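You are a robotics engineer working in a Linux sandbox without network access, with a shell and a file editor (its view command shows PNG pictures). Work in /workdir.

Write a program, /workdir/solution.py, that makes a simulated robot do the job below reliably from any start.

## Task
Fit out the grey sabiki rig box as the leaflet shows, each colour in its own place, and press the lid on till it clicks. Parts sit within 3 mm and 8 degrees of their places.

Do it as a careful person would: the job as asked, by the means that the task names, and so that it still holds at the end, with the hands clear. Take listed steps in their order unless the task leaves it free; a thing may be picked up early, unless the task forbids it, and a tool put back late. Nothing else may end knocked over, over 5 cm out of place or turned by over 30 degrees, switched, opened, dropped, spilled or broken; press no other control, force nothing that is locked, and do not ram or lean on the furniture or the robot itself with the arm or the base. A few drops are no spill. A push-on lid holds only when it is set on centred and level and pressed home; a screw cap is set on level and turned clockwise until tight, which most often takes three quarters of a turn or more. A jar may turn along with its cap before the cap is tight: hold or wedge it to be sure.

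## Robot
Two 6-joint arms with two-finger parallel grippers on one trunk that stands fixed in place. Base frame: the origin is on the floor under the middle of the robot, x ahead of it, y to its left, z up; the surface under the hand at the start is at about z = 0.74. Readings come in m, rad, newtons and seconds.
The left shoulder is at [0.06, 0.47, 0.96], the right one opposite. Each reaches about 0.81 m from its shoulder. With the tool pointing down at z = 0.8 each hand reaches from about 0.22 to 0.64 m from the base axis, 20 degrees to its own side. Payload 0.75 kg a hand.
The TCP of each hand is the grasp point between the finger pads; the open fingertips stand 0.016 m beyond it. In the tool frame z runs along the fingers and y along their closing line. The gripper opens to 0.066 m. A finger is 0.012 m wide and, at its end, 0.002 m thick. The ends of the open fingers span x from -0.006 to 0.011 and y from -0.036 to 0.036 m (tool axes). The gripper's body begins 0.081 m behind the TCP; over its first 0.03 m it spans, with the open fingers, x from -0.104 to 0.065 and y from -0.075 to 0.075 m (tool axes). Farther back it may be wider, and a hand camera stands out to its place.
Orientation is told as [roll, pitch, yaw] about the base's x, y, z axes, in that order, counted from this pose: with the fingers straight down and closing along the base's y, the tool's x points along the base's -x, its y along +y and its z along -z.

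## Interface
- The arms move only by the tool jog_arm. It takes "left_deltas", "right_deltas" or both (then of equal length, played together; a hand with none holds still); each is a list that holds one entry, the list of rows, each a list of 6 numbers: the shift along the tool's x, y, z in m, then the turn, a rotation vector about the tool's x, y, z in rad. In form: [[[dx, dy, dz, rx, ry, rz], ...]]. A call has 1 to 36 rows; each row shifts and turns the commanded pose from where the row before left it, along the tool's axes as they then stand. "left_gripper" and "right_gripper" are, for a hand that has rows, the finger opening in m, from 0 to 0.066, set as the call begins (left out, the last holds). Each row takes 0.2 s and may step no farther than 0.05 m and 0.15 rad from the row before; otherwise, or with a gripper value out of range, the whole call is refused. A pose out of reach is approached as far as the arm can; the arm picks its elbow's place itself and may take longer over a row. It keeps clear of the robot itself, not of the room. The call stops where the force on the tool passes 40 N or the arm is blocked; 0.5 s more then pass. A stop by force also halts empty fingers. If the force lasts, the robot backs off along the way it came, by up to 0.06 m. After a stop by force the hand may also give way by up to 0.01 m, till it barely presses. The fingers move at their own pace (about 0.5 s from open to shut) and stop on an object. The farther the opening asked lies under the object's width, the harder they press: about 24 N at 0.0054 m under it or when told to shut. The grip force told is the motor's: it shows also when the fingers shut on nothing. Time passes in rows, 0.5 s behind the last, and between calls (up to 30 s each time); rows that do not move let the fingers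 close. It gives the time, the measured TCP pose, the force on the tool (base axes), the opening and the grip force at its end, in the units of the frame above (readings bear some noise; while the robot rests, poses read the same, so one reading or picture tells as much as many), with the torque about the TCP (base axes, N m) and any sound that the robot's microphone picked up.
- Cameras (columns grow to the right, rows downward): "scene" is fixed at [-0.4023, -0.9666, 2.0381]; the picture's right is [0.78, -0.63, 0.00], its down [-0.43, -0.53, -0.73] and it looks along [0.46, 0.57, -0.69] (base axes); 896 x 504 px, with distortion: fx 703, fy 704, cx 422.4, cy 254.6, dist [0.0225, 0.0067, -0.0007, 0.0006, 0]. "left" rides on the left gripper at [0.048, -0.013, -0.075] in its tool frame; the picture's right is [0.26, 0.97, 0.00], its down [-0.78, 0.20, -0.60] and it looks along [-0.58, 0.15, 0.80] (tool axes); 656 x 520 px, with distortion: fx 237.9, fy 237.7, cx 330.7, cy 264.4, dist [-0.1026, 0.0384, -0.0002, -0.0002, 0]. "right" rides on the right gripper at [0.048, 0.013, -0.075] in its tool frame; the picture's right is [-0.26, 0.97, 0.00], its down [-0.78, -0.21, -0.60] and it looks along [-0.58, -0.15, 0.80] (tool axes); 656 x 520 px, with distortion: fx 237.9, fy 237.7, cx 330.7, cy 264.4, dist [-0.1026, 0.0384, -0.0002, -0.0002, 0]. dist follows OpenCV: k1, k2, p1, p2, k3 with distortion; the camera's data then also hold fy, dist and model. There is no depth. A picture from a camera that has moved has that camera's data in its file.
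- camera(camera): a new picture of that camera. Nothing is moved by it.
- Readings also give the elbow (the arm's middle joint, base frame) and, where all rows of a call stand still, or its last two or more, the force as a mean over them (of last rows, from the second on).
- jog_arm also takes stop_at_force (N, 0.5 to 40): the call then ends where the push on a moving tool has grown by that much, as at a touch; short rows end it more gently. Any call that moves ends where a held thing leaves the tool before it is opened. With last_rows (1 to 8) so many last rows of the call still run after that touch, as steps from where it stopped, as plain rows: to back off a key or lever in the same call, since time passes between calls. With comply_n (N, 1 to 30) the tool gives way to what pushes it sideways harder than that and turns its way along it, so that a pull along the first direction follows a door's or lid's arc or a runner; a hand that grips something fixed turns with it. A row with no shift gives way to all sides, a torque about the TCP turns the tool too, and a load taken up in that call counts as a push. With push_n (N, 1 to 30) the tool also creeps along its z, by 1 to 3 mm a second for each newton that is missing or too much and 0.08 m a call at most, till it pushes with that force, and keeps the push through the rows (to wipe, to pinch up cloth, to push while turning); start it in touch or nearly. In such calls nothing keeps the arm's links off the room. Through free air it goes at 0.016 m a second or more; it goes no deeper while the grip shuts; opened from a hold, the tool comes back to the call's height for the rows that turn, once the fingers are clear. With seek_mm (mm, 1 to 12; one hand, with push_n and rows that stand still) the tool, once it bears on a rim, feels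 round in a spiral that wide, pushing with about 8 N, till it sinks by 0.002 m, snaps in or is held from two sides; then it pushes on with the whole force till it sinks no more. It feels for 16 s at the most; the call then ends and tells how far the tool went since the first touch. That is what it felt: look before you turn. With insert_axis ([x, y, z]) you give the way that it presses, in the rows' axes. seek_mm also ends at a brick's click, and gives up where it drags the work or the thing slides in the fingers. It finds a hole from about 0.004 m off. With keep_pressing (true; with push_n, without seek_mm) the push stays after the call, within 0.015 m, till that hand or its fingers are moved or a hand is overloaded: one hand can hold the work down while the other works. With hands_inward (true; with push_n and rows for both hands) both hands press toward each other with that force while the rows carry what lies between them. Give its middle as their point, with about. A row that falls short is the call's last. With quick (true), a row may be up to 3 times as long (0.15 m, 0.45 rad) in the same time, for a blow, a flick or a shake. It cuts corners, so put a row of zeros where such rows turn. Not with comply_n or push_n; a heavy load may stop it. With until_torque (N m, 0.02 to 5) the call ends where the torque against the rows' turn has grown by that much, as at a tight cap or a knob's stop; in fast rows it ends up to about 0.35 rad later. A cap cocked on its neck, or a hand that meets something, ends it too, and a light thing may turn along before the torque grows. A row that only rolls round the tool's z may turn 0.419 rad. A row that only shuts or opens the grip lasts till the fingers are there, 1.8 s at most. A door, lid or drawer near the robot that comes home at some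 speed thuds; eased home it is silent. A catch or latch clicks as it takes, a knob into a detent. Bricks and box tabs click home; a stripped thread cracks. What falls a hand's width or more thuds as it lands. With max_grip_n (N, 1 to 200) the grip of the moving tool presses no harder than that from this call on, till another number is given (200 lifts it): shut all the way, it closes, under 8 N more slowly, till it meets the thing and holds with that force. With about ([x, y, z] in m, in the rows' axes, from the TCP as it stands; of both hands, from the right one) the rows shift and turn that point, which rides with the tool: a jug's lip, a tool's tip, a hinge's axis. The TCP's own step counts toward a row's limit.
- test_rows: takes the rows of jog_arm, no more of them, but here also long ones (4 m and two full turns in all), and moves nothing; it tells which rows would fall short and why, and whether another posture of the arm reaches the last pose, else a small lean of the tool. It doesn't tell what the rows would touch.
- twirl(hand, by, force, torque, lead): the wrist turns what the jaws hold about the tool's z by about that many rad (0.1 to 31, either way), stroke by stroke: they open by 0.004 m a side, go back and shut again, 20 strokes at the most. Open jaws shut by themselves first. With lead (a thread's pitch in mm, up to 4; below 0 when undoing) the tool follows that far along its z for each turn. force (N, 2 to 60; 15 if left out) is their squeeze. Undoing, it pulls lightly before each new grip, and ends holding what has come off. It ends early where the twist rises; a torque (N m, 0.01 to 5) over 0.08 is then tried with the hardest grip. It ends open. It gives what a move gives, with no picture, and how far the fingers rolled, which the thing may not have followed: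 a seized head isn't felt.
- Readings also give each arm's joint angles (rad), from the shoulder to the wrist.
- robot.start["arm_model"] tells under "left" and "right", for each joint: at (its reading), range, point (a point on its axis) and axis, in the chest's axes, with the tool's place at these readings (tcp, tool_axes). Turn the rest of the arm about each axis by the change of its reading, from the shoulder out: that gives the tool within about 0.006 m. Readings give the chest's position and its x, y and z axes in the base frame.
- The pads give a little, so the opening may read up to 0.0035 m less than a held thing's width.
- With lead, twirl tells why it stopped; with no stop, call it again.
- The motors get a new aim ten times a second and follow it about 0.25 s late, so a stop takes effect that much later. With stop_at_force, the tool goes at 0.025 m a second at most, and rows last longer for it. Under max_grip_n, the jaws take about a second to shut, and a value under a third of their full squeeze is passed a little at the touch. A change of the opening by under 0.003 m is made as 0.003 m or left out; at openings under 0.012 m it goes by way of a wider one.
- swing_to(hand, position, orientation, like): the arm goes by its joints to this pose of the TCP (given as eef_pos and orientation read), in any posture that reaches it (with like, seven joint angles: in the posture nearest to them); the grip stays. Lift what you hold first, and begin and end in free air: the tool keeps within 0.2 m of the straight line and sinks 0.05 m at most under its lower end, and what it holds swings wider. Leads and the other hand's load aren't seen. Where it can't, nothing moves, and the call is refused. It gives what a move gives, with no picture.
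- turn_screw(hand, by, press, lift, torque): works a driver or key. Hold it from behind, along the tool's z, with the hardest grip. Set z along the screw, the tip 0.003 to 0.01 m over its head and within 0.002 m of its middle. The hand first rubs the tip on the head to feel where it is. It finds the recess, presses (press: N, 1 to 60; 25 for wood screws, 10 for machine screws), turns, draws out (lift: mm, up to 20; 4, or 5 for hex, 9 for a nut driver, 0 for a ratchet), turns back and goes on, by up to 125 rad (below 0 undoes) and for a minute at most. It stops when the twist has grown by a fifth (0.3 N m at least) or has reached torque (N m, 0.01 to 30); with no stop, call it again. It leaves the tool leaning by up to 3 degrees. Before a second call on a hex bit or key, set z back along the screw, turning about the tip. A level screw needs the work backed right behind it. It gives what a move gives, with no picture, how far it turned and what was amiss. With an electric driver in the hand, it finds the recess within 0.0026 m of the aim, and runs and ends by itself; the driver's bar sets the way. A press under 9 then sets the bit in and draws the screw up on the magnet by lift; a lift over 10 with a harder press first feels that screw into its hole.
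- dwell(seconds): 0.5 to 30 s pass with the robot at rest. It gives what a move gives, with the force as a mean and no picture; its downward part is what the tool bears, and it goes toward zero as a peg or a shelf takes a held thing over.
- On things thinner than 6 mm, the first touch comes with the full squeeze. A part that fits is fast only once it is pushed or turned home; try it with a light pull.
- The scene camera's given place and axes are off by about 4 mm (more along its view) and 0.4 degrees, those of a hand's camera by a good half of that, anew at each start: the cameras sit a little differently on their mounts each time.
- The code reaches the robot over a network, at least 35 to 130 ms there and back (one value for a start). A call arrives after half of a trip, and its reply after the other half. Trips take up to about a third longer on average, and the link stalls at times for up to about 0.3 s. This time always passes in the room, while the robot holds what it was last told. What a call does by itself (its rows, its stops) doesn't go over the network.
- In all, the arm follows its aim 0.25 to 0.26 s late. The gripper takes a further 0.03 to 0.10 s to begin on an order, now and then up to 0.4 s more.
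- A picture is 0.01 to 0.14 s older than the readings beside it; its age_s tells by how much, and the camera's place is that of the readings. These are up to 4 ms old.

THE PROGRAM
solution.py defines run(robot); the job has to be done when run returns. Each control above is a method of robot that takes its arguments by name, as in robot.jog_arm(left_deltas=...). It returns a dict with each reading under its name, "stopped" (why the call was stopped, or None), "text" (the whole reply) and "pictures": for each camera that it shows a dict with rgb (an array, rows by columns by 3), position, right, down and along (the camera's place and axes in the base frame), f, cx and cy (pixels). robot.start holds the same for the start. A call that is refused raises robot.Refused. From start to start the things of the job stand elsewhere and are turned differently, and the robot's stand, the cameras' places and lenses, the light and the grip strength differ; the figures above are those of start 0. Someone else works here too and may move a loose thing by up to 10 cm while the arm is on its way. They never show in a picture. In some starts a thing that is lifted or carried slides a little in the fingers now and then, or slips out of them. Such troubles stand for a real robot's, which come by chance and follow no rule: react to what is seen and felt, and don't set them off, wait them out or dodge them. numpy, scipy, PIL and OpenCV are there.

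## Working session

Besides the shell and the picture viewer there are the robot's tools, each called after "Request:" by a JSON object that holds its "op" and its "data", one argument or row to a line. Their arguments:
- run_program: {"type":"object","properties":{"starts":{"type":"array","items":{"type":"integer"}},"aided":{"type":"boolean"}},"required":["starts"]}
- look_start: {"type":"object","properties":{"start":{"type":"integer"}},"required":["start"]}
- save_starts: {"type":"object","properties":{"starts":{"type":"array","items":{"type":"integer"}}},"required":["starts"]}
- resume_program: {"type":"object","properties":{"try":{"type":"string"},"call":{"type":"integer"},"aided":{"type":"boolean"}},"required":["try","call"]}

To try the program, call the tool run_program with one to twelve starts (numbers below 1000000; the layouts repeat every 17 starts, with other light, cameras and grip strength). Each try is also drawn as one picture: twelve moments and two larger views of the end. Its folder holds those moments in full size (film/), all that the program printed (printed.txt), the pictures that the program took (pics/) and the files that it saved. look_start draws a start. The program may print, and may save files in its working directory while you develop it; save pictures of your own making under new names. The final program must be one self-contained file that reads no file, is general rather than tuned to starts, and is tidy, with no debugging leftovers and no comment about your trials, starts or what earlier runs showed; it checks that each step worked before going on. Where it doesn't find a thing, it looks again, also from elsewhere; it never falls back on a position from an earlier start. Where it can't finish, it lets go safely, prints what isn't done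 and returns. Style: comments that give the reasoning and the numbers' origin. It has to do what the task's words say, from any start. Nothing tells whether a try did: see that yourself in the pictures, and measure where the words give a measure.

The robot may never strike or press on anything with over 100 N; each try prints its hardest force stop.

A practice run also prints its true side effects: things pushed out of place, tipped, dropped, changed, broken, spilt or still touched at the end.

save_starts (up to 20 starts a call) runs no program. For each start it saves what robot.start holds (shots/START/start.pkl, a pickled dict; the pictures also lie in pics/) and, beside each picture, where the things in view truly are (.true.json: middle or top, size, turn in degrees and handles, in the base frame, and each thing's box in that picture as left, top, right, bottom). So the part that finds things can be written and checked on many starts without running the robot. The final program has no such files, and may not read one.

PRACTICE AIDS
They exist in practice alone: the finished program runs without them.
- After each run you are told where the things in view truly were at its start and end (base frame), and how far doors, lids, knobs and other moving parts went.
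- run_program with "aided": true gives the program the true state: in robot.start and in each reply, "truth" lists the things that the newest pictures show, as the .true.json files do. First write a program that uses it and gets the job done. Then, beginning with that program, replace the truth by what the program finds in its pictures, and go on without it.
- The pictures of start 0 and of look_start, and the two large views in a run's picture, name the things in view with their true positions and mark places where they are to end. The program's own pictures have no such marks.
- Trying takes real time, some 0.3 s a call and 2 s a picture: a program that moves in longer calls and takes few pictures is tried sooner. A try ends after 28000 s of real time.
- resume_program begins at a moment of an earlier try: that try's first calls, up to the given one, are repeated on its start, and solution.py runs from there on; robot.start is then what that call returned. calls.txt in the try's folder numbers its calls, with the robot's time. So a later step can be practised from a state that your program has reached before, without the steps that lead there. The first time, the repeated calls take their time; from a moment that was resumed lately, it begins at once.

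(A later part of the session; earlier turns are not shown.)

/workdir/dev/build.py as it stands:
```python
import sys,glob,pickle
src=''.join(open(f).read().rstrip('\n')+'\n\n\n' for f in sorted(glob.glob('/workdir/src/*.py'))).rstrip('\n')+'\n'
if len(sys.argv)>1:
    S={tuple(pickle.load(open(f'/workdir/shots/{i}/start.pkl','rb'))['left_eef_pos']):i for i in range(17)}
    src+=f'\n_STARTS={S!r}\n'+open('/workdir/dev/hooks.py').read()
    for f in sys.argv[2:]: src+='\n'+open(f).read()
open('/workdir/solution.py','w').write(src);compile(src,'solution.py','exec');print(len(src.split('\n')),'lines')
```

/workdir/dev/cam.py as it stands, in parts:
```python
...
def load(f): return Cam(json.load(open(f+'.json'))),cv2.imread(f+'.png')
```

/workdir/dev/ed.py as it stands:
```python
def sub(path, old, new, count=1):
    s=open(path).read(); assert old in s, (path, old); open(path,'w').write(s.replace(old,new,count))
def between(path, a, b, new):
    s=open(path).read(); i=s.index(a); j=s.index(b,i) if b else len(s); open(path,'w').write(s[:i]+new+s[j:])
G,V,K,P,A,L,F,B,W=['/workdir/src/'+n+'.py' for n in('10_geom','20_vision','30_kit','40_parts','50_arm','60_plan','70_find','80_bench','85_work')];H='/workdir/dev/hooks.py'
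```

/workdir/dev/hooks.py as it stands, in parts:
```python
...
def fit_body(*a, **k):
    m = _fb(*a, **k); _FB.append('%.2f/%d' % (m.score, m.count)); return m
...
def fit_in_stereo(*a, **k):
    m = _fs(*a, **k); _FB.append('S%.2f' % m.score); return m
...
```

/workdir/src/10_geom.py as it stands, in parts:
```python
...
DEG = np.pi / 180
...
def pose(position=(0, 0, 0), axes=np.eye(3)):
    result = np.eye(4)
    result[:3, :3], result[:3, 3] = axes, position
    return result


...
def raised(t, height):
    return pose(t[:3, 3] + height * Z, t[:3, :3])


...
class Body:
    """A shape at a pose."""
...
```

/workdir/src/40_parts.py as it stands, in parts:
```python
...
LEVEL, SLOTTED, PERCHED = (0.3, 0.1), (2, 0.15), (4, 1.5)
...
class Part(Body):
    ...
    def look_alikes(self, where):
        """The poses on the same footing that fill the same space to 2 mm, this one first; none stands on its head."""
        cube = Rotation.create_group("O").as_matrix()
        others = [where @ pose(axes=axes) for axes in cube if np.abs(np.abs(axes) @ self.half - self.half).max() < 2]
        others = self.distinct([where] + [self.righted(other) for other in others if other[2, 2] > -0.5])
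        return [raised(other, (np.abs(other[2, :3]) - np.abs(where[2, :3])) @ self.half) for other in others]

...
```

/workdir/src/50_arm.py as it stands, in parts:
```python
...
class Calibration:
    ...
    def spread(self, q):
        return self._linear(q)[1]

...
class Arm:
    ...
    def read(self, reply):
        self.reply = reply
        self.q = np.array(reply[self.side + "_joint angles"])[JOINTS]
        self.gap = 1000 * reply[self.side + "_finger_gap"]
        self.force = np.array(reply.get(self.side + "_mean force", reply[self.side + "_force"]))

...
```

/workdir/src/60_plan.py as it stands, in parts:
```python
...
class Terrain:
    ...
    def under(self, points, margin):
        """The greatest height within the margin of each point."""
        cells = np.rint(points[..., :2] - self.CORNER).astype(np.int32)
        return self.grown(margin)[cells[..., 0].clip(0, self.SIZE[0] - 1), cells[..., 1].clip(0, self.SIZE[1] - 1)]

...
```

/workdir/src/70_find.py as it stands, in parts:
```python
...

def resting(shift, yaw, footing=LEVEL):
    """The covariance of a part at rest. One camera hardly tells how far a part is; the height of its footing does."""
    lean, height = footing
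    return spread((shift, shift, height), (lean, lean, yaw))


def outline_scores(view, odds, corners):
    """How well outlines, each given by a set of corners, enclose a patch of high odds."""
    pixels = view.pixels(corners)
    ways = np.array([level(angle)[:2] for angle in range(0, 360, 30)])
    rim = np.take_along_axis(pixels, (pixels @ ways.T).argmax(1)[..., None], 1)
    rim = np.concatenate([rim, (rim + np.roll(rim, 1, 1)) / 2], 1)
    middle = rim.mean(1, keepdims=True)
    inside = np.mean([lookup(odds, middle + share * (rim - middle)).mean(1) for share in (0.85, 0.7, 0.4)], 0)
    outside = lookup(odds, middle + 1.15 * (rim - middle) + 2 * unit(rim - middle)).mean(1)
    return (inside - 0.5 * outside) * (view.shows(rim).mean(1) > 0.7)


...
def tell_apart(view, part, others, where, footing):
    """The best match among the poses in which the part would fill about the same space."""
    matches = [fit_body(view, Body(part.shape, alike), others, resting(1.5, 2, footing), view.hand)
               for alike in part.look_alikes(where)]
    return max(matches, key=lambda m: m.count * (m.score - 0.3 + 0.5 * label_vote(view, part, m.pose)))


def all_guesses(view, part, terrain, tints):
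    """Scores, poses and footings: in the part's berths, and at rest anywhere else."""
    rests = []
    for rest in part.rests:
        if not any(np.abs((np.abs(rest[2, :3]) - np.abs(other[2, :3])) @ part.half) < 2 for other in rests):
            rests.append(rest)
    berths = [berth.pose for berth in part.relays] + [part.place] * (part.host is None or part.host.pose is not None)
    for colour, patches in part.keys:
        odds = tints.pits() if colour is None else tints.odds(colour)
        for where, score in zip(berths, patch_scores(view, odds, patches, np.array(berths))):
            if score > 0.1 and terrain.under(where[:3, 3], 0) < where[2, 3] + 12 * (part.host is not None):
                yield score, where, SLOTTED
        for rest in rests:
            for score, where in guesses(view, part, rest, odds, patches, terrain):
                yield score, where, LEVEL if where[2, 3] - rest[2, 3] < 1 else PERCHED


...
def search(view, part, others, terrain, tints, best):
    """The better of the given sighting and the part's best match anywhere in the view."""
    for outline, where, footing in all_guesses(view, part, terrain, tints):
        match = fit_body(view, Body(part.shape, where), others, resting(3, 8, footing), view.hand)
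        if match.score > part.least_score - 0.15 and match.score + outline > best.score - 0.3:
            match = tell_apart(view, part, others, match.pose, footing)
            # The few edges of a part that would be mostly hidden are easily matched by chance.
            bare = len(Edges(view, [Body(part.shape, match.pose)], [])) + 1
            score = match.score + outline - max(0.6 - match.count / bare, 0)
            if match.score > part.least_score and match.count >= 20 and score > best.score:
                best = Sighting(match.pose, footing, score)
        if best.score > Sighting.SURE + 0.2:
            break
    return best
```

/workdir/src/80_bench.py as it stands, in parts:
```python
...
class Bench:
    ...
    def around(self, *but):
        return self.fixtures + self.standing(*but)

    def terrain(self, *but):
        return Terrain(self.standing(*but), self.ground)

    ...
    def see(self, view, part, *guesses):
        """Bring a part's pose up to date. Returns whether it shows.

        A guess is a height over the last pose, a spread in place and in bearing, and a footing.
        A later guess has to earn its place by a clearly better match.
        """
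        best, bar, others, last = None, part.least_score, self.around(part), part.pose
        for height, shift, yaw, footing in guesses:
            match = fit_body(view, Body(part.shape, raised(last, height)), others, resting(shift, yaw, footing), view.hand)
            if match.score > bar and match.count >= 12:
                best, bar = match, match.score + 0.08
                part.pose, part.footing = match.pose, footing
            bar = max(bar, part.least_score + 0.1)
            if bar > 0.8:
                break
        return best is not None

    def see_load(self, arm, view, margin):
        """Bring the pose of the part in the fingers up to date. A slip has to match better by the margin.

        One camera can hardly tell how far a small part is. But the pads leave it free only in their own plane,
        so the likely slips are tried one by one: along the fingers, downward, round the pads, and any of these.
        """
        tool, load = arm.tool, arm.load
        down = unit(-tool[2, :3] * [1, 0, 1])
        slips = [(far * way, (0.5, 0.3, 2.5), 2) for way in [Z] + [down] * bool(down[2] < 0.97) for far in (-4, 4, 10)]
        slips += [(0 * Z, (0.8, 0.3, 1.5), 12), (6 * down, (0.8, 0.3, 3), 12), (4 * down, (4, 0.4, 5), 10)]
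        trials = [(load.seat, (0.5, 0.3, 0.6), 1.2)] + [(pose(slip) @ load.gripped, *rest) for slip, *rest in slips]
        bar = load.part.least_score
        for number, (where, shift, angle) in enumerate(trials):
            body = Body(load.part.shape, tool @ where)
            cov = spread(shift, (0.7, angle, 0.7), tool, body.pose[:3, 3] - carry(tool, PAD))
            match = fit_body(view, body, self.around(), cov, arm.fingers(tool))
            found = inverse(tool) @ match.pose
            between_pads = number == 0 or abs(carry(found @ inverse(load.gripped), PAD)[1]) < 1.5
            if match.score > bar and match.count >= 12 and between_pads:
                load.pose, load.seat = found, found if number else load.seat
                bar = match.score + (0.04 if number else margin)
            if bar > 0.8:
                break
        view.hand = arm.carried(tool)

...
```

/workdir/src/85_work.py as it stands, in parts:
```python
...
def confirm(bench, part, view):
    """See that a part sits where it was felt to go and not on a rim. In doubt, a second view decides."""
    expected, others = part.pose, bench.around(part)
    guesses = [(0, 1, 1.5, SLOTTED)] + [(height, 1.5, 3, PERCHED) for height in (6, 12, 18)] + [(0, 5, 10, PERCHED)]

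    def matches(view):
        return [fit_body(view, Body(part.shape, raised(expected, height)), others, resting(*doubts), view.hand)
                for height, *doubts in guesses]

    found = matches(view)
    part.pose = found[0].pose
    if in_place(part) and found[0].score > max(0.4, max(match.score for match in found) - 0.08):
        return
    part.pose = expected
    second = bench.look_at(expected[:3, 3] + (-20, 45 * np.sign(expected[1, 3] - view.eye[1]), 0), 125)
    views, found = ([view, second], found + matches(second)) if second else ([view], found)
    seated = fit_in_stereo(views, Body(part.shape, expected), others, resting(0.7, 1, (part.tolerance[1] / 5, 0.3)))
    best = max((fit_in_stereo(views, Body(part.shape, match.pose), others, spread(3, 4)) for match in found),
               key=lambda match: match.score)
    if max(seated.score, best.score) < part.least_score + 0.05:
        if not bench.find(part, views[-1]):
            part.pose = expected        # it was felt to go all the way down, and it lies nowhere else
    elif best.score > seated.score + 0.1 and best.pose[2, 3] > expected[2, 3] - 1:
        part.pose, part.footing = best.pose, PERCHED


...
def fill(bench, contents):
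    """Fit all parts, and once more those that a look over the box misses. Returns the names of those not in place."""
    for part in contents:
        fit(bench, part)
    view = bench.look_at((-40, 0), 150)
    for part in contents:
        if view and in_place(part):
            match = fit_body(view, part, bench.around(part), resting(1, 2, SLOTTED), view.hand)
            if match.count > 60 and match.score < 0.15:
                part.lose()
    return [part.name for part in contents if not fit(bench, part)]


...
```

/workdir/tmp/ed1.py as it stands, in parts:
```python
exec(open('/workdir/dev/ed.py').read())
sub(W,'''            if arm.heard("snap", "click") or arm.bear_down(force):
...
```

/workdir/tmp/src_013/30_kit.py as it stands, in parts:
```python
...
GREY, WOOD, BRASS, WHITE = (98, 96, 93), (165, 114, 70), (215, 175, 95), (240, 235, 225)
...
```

```bash
cd /workdir && cat > tmp/p1.py <<'EOF'
exec(open('/workdir/dev/ed.py').read())
between(F,'def resting(','def outline_scores','''def resting(body, shift, yaw, footing):
    """The covariance of a body at rest. One camera hardly tells its distance or how it is tipped; its footing does."""
    lean, height = footing
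    reach = np.abs(body.shape.corners @ body.pose[:2, :3].T).max(0)     # a long body cannot tip without one end rising
    return spread((shift, shift, height), (*np.minimum(lean, 3 * height / reach[::-1] / DEG), yaw))


def fit_at_rest(view, part, where, others, shift, yaw, footing):
    body = Body(part.shape, where)
    return fit_body(view, body, others, resting(body, shift, yaw, footing), view.hand)


''')
sub(F,'''    matches = [fit_body(view, Body(part.shape, alike), others, resting(1.5, 2, footing), view.hand)
               for alike in part.look_alikes(where)]
''','''    matches = [fit_at_rest(view, part, alike, others, 1.5, 2, footing) for alike in part.look_alikes(where)]
''')
sub(F,'fit_body(view, Body(part.shape, where), others, resting(3, 8, footing), view.hand)','fit_at_rest(view, part, where, others, 3, 8, footing)')
sub(F,'''            if score > 0.1 and terrain.under(where[:3, 3], 0) < where[2, 3] + 12 * (part.host is not None):
                yield score, where, SLOTTED
''','''            vacant = terrain.under(where[:3, 3], 0) < where[2, 3] + 12 * (part.host is not None)
            # An upright white plate takes on the colour of what is around it, so its edges have to do.
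            if vacant and (score > 0.1 or score and np.array_equal(colour, WHITE)):
                yield max(score, 0.1), where, SLOTTED
''')
sub(B,'fit_body(view, Body(part.shape, raised(last, height)), others, resting(shift, yaw, footing), view.hand)','fit_at_rest(view, part, raised(last, height), others, shift, yaw, footing)')
sub(B,'''        trials = [(load.seat, (0.5, 0.3, 0.6), 1.2)] + [''','''        rocking = min(1.2, 0.6 / load.part.shape.radius / DEG)      # a grip that holds lets no end move far
        trials = [(load.seat, (0.5, 0.3, 0.6), rocking)] + [''')
sub(W,'''        return [fit_body(view, Body(part.shape, raised(expected, height)), others, resting(*doubts), view.hand)
                for height, *doubts in guesses]
''','''        return [fit_at_rest(view, part, raised(expected, height), others, *doubts) for height, *doubts in guesses]
''')
sub(W,'fit_in_stereo(views, Body(part.shape, expected), others, resting(0.7, 1, (part.tolerance[1] / 5, 0.3)))','fit_in_stereo(views, part, others, resting(part, 0.7, 1, (part.tolerance[1] / 5, 0.3)))')
sub(W,'fit_body(view, part, bench.around(part), resting(1, 2, SLOTTED), view.hand)','fit_at_rest(view, part, part.pose, bench.around(part), 1, 2, SLOTTED)')
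EOF
python3 tmp/p1.py; grep -n "resting\|fit_body" dev/*.py | cut -c1-160; grep -h "slipped\|left the tool" runs/013_start*/log.txt | cut -c1-140; grep -c . /dev/null; grep -l "slipped" runs/*/log.txt
```

```text
dev/hooks.py:60:_fb = fit_body; _FB = []
dev/hooks.py:61:def fit_body(*a, **k):
dev/tconf.py:24:            ms=[fit_body(vs[0],Body(p.shape,raised(exp,h)),others,resting(s,y,f),vs[0].hand) for h,s,y,f in G]
dev/tconf.py:28:            ms+=[fit_body(vs[1],Body(p.shape,raised(exp,h)),others,resting(s,y,f),vs[1].hand) for h,s,y,f in G]
dev/tfind.py:26:                m=fit_body(v,Body(p.shape,where),others,resting(3,8,footing),v.hand)
 212  482.8 STOPPED stopped in row 20 (right hand): the held thing left the tool; the commanded pose is now the measured one
 212  482.8 PRINT snap carton: it slipped out of the fingers
0
runs/011_start13/log.txt
runs/011_start5/log.txt
runs/012_start9/log.txt
runs/013_start106/log.txt
runs/015_start106/log.txt
```

```bash
cd /workdir && cat dev/hooks.py
```

```text
# ================================================================== development only
import sys, pickle as _pk, time as _tm, traceback as _tb
np.set_printoptions(suppress=True, linewidth=220, precision=2)
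_LOG = open('log.txt', 'w'); _REC = {'looks': [], 'sends': []}; _ST = {'n': 0, 't': 0, 'truth': {}, 'bench': None}
def log(*a):
    print('%4d %6.1f' % (_ST['n'], _ST['t']), *a, file=_LOG, flush=True)
def _dump():
    _pk.dump(_REC, open('rec.pkl', 'wb'))
def _fmt(d): return '(%s | %s)' % (' '.join('%.1f' % x for x in d[:3]), ' '.join('%.1f' % x for x in d[3:] / DEG))
class _Proxy:
    def __init__(s, r):
        s._r = r; s.start = r.start; s.Refused = r.Refused; s._see(r.start)
    def _see(s, rep):
        _ST['t'] = rep.get('t', _ST['t'])
        tr = rep.get('truth') or []
        for t in (tr['things'] if isinstance(tr, dict) else tr):
            _ST['truth'][t['name']] = t
    def __getattr__(s, k):
        def f(**kw):
            rep = getattr(s._r, k)(**kw); _ST['n'] += 1; s._see(rep)
            if rep.get('stopped'): log('STOPPED', rep['stopped'])
            for line in rep.get('text', '').split('\n'):
                if any(w in line for w in ('sound', 'click', 'thud', 'heard', 'crack')): log('SOUND', line)
            return rep
        return f
def _wrap(cls, name, after):
    old = getattr(cls, name) if cls else globals()[name]
    def new(*a, **k):
        r = old(*a, **k); after(r, *a, **k); return r
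    if cls: setattr(cls, name, new)
    else: globals()[name] = new
_send = Arm.send
def _send2(s, aims, opening=None, **o):
    q0, a0, t0 = s.q.copy(), s.aim.copy(), _ST['t']
    r = _send(s, aims, opening, **o)
    _REC['sends'].append(dict(n=_ST['n'], side=s.side, q0=q0, a0=a0, aims=np.array(aims), q=s.q.copy(), sag=s.sag.copy(), t0=t0, t=_ST['t'], o=o, opening=opening, load=s.load and s.load.part.name,
                              reply={k: v for k, v in s.reply.items() if k not in ('pictures', 'truth')}))
    return r
Arm.send = _send2
def _after_follow(r, s, tools, learn=False, **k):
    log('    ' + ('land ' if learn else 'move '), s.side[0], 'at', s.tool[:3, 3].round(1), 'off', _fmt(difference(s.tool, tools[-1])), 'lag', (1e3 * (s.q - s.links.joints(s.aim))).round().astype(int), 'sag', (1e3 * s.sag).round().astype(int), 'F', s.reply[s.side + '_force'], 'gap %.1f' % s.gap)
    _ST['goal'] = tools[-1]
_wrap(Arm, 'follow', _after_follow)
_wrap(Arm, 'set_fingers', lambda r, s, o, **k: log('    fingers', s.side[0], '%.1f -> %.1f' % (o, s.gap), 'N', s.reply[s.side + '_finger_force'], k))
_wrap(Bench, 'travel', lambda r, b, s, goal, *a, **k: log('  travel', s.side[0], goal[:3, 3].round(), 'z', goal[:3, 2], 'q', s.q))
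_fc = fit_camera; _FC = []
def fit_camera(*a, **k):
    m = _fc(*a, **k); _FC.append(m.score); return m
_look = Bench.look
def _look2(b, arm):
    T0 = arm.tool; _FC.clear(); v = _look(b, arm); v.score = max(_FC); _ST['bench'] = b
    log('   look', arm.side[0], 'score %.2f' % v.score, '*' * (len(_FC) - 1), 'news', _fmt(difference(arm.tool, T0)), 'off', _fmt(difference(arm.tool, _ST['goal'])))
    v.rec = dict(n=_ST['n'], side=arm.side, pose=v.pose, tool=arm.tool, gap=arm.gap, load=arm.load and arm.load.part.name, which=arm.load and int(arm.load.part.name == 'short divider' and arm.load.part.berth.pose[1, 3] < 0), in_hand=arm.load and arm.load.pose, score=v.score,
                 parts=[(p.name, p.pose) for p in b.parts], easel=[f.pose for f in b.fixtures[1:]], mount=arm.mount, q=arm.q.copy())
    _REC['looks'].append(v.rec)
    return v
Bench.look = _look2
_fb = fit_body; _FB = []
def fit_body(*a, **k):
    m = _fb(*a, **k); _FB.append('%.2f/%d' % (m.score, m.count)); return m
_see = Bench.see
def _see2(b, v, p, *c, **k):
    P = p.pose; _FB.clear(); r = _see(b, v, p, *c, **k)
    log('   see', p.name, r, *_FB, 'moved', _fmt(difference(p.pose, P)), 'at', p.pose[:3, 3].round(1), p.footing)
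    if hasattr(v, 'rec'): v.rec['parts'] = [(p.name, p.pose) for p in b.parts]
    return r
Bench.see = _see2
_sl = Bench.see_load
def _sl2(b, arm, v, m):
    L = arm.load; P = L.seat; _FB.clear(); r = _sl(b, arm, v, m)
    log('   load', m, *_FB, 'SLIPPED' if L.seat is not P else '', 'from grip', _fmt(difference(L.pose, L.gripped)), 'at', (arm.tool @ L.pose)[:3, 3].round(1)); v.rec['in_hand'] = L.pose
    return r
Bench.see_load = _sl2
_fs = fit_in_stereo
def fit_in_stereo(*a, **k):
    m = _fs(*a, **k); _FB.append('S%.2f' % m.score); return m
_cf = confirm
def confirm(b, p, v):
    P = p.pose; _FB.clear(); _cf(b, p, v)
    log('   confirm', p.name, *_FB[:30], 'moved', p.pose is not None and _fmt(difference(p.pose, P)), p.footing)
    v.rec['parts'] = [(p.name, p.pose) for p in b.parts]
_wrap(Bench, 'fit_mount', lambda r, b, arm: log('mount', arm.side, arm.mount[:3, 3]))
_wrap(Bench, 'sort_winders', lambda r, b, v, w: log('winders', ''.join(p.name[0] for p in sorted([p for p in b.parts if 'winder' in p.name], key=lambda p: p.pose[1, 3])) == 'ybrpgot', [(p.name[:3], int(p.pose[1, 3])) for p in b.parts if 'winder' in p.name]))
_wrap(Route, 'pick', lambda r, s, *a: log(' pick', s.part.name, r and (r[0].side, int(r[1]), float(s.part.widths[r[1]]))))
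_wrap(Route, 'berth_for', lambda r, s, *a: log(' berth', r and (r[0].pose[:3, 3].round(1), r[1])))
_wrap(Setting, 'passes', lambda r, s, o, *a, **k: log('   passes', _fmt(o), r, 'part off', _fmt(difference(s.arm.tool @ s.load.pose, s.target))))
def _pp(T): return 'None' if T is None else '%s z%s x%s' % (T[:3, 3].round(1), T[:3, 2].round(2), T[:3, 0].round(2))
_wrap(None, 'search', lambda r, v, p, o, t, ti, b: r is not b and log('   search', p.name, '%.2f' % r.score, _pp(r.pose), r.footing))
_ta = tell_apart
def tell_apart(v, p, o, w, f):
    _FB.clear(); r = _ta(v, p, o, w, f)
    if len(_FB) > 1 and sys._getframe(1).f_code.co_name != 'search': log('   apart', p.name, *_FB, 'label %.2f' % label_vote(v, p, r.pose), 'turned %.0f' % p.error(r.pose, w)[1])
    return r
_wrap(Arm, 'bear_down', lambda r, s, f: log('    bear', f, s.tool[:3, 3].round(1), 'z', s.tool[:3, 2], 'F', s.force, 'M', s.reply.get(s.side + '_moment'), 'lag', (1e3 * (s.q - s.links.joints(s.aim))).round().astype(int)))
_wrap(Setting, 'go_in', lambda r, s, h, a: log('  GO_IN', s.part.name, r, 'height', h, 'final' if s.spare or s.berth.pose[2, 3] else ''))
_wrap(Setting, 'line_up', lambda r, s, m: log('  lined up', 'part off', _fmt(difference(s.arm.tool @ s.load.pose, s.target))))
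def _after_fit(r, b, p, *a):
    if _ST.get(id(p)) == id(p.pose): return
    _ST[id(p)] = id(p.pose)
    log('== FIT', p.name, r, None if p.pose is None or p.host is not None and p.host.pose is None else _fmt(difference(p.pose, p.twin_nearest(p.place, p.pose)))); _dump()
_wrap(None, 'fit', _after_fit)
_print = print
def print(*a, **k):
    _print(*a, **k)
    if 'file' not in k: log('PRINT', *a)
def true_find(b, part, view=None):
    T = _ST['truth']
    if part.name == 'lid': part.pose = pose((-25, -255, 23)); return
    if part.name not in T: raise Setback('no truth')
    ref = _ST['origin']; t = T[part.name]
    R = rotation(Z * (t['yaw'] + 90) * DEG)
    if t['tilt'] > 45: R = rotation(Z * t['yaw'] * DEG) @ rotation(X * np.pi / 2)
    part.pose = pose(1000 * np.array(t['centre']) - ref, R)
_run = run
def run(robot):
    robot = _Proxy(robot)
    key = tuple(robot.start['left_eef_pos']); st = _STARTS.get(key); _ST['start'] = st
    if st is not None: _ST['origin'] = np.array([480 + 50 * (st == 15), 10 - 50 * (st == 0) + 50 * (st in (1, 8, 10, 15)), 758.])
    try:
        globals().get('experiment', _run)(robot)
    except Exception:
        log(_tb.format_exc()); _print(_tb.format_exc()[-600:])
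    finally:
        log('END'); _dump()
```

```bash
cd /workdir && sed -i 's/fit_body(vs\[0\],Body(p.shape,raised(exp,h)),others,resting(s,y,f),vs\[0\].hand)/fit_at_rest(vs[0],p,raised(exp,h),others,s,y,f)/; s/fit_body(vs\[1\],Body(p.shape,raised(exp,h)),others,resting(s,y,f),vs\[1\].hand)/fit_at_rest(vs[1],p,raised(exp,h),others,s,y,f)/' dev/tconf.py && sed -i 's/fit_body(v,Body(p.shape,where),others,resting(3,8,footing),v.hand)/fit_at_rest(v,p,where,others,3,8,footing)/' dev/tfind.py && python3 dev/build.py dev && (time timeout 560 python3 dev/fake.py 15 2>&1 | tail -5); grep "== FIT\|PRINT\|Trace" tmp/fake/log.txt | cut -c1-90 | tail -22
```

```text
2265 lines
Not done: the lid's click
  56   98.0 == FIT 16 mm sinker True (-0.1 -0.4 0.0 | -0.7 0.5 -0.1)
  68  122.2 == FIT 14 mm sinker True (-0.3 0.1 -0.0 | 0.8 0.6 0.0)
  80  147.0 == FIT 12 mm sinker True (-0.2 0.3 -0.0 | 0.3 0.2 -0.0)
  92  171.2 == FIT 10 mm sinker True (0.3 0.2 0.0 | 0.6 1.1 -0.1)
 113  214.6 == FIT long divider True (0.3 1.2 0.0 | -0.1 -0.2 0.3)
 130  252.6 == FIT short divider True (-2.5 0.2 0.0 | 0.7 0.2 -0.7)
 150  298.2 == FIT short divider True (0.0 1.1 0.0 | 4.5 0.1 -0.0)
 169  339.0 == FIT snap carton True (-0.7 0.0 -0.0 | -0.4 -0.9 0.4)
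 182  368.2 == FIT pink bead tube True (-0.2 -0.2 -0.0 | 0.4 0.7 0.0)
 197  410.2 == FIT green bead tube True (0.1 -1.0 -0.0 | 0.0 0.5 0.1)
 224  479.6 == FIT purple winder True (-0.2 0.0 -0.0 | -0.2 -0.1 -0.0)
 238  513.8 == FIT blue winder True (0.3 0.6 0.0 | 0.1 -0.0 0.3)
 251  543.6 == FIT teal winder True (0.0 0.6 0.0 | -0.2 0.0 0.1)
 263  568.2 == FIT green winder True (-0.3 -0.4 0.0 | 0.3 0.0 0.1)
 275  591.4 == FIT yellow winder True (0.3 -0.4 -0.0 | -0.2 -0.0 0.1)
 288  620.4 == FIT orange winder True (-1.0 0.6 -0.0 | 0.1 -0.0 -0.1)
 300  643.4 == FIT red winder True (0.0 0.6 -0.0 | 0.0 -0.1 0.1)
 302  646.6 == FIT sinker rack True (-1.8 -0.2 -0.0 | -0.2 -0.3 -0.0)
 314  675.2 == FIT lid True (0.9 0.6 0.1 | 0.0 0.5 -0.1)
 362  785.4 == FIT lid True (-0.5 0.0 0.0 | 0.0 -0.1 0.1)
 407  885.0 == FIT lid True (-0.6 0.6 -0.0 | -0.0 0.2 -0.1)
 425  920.6 PRINT Not done: the lid's click
real	1m58.001s
user	1m38.480s
sys	0m22.247s
```

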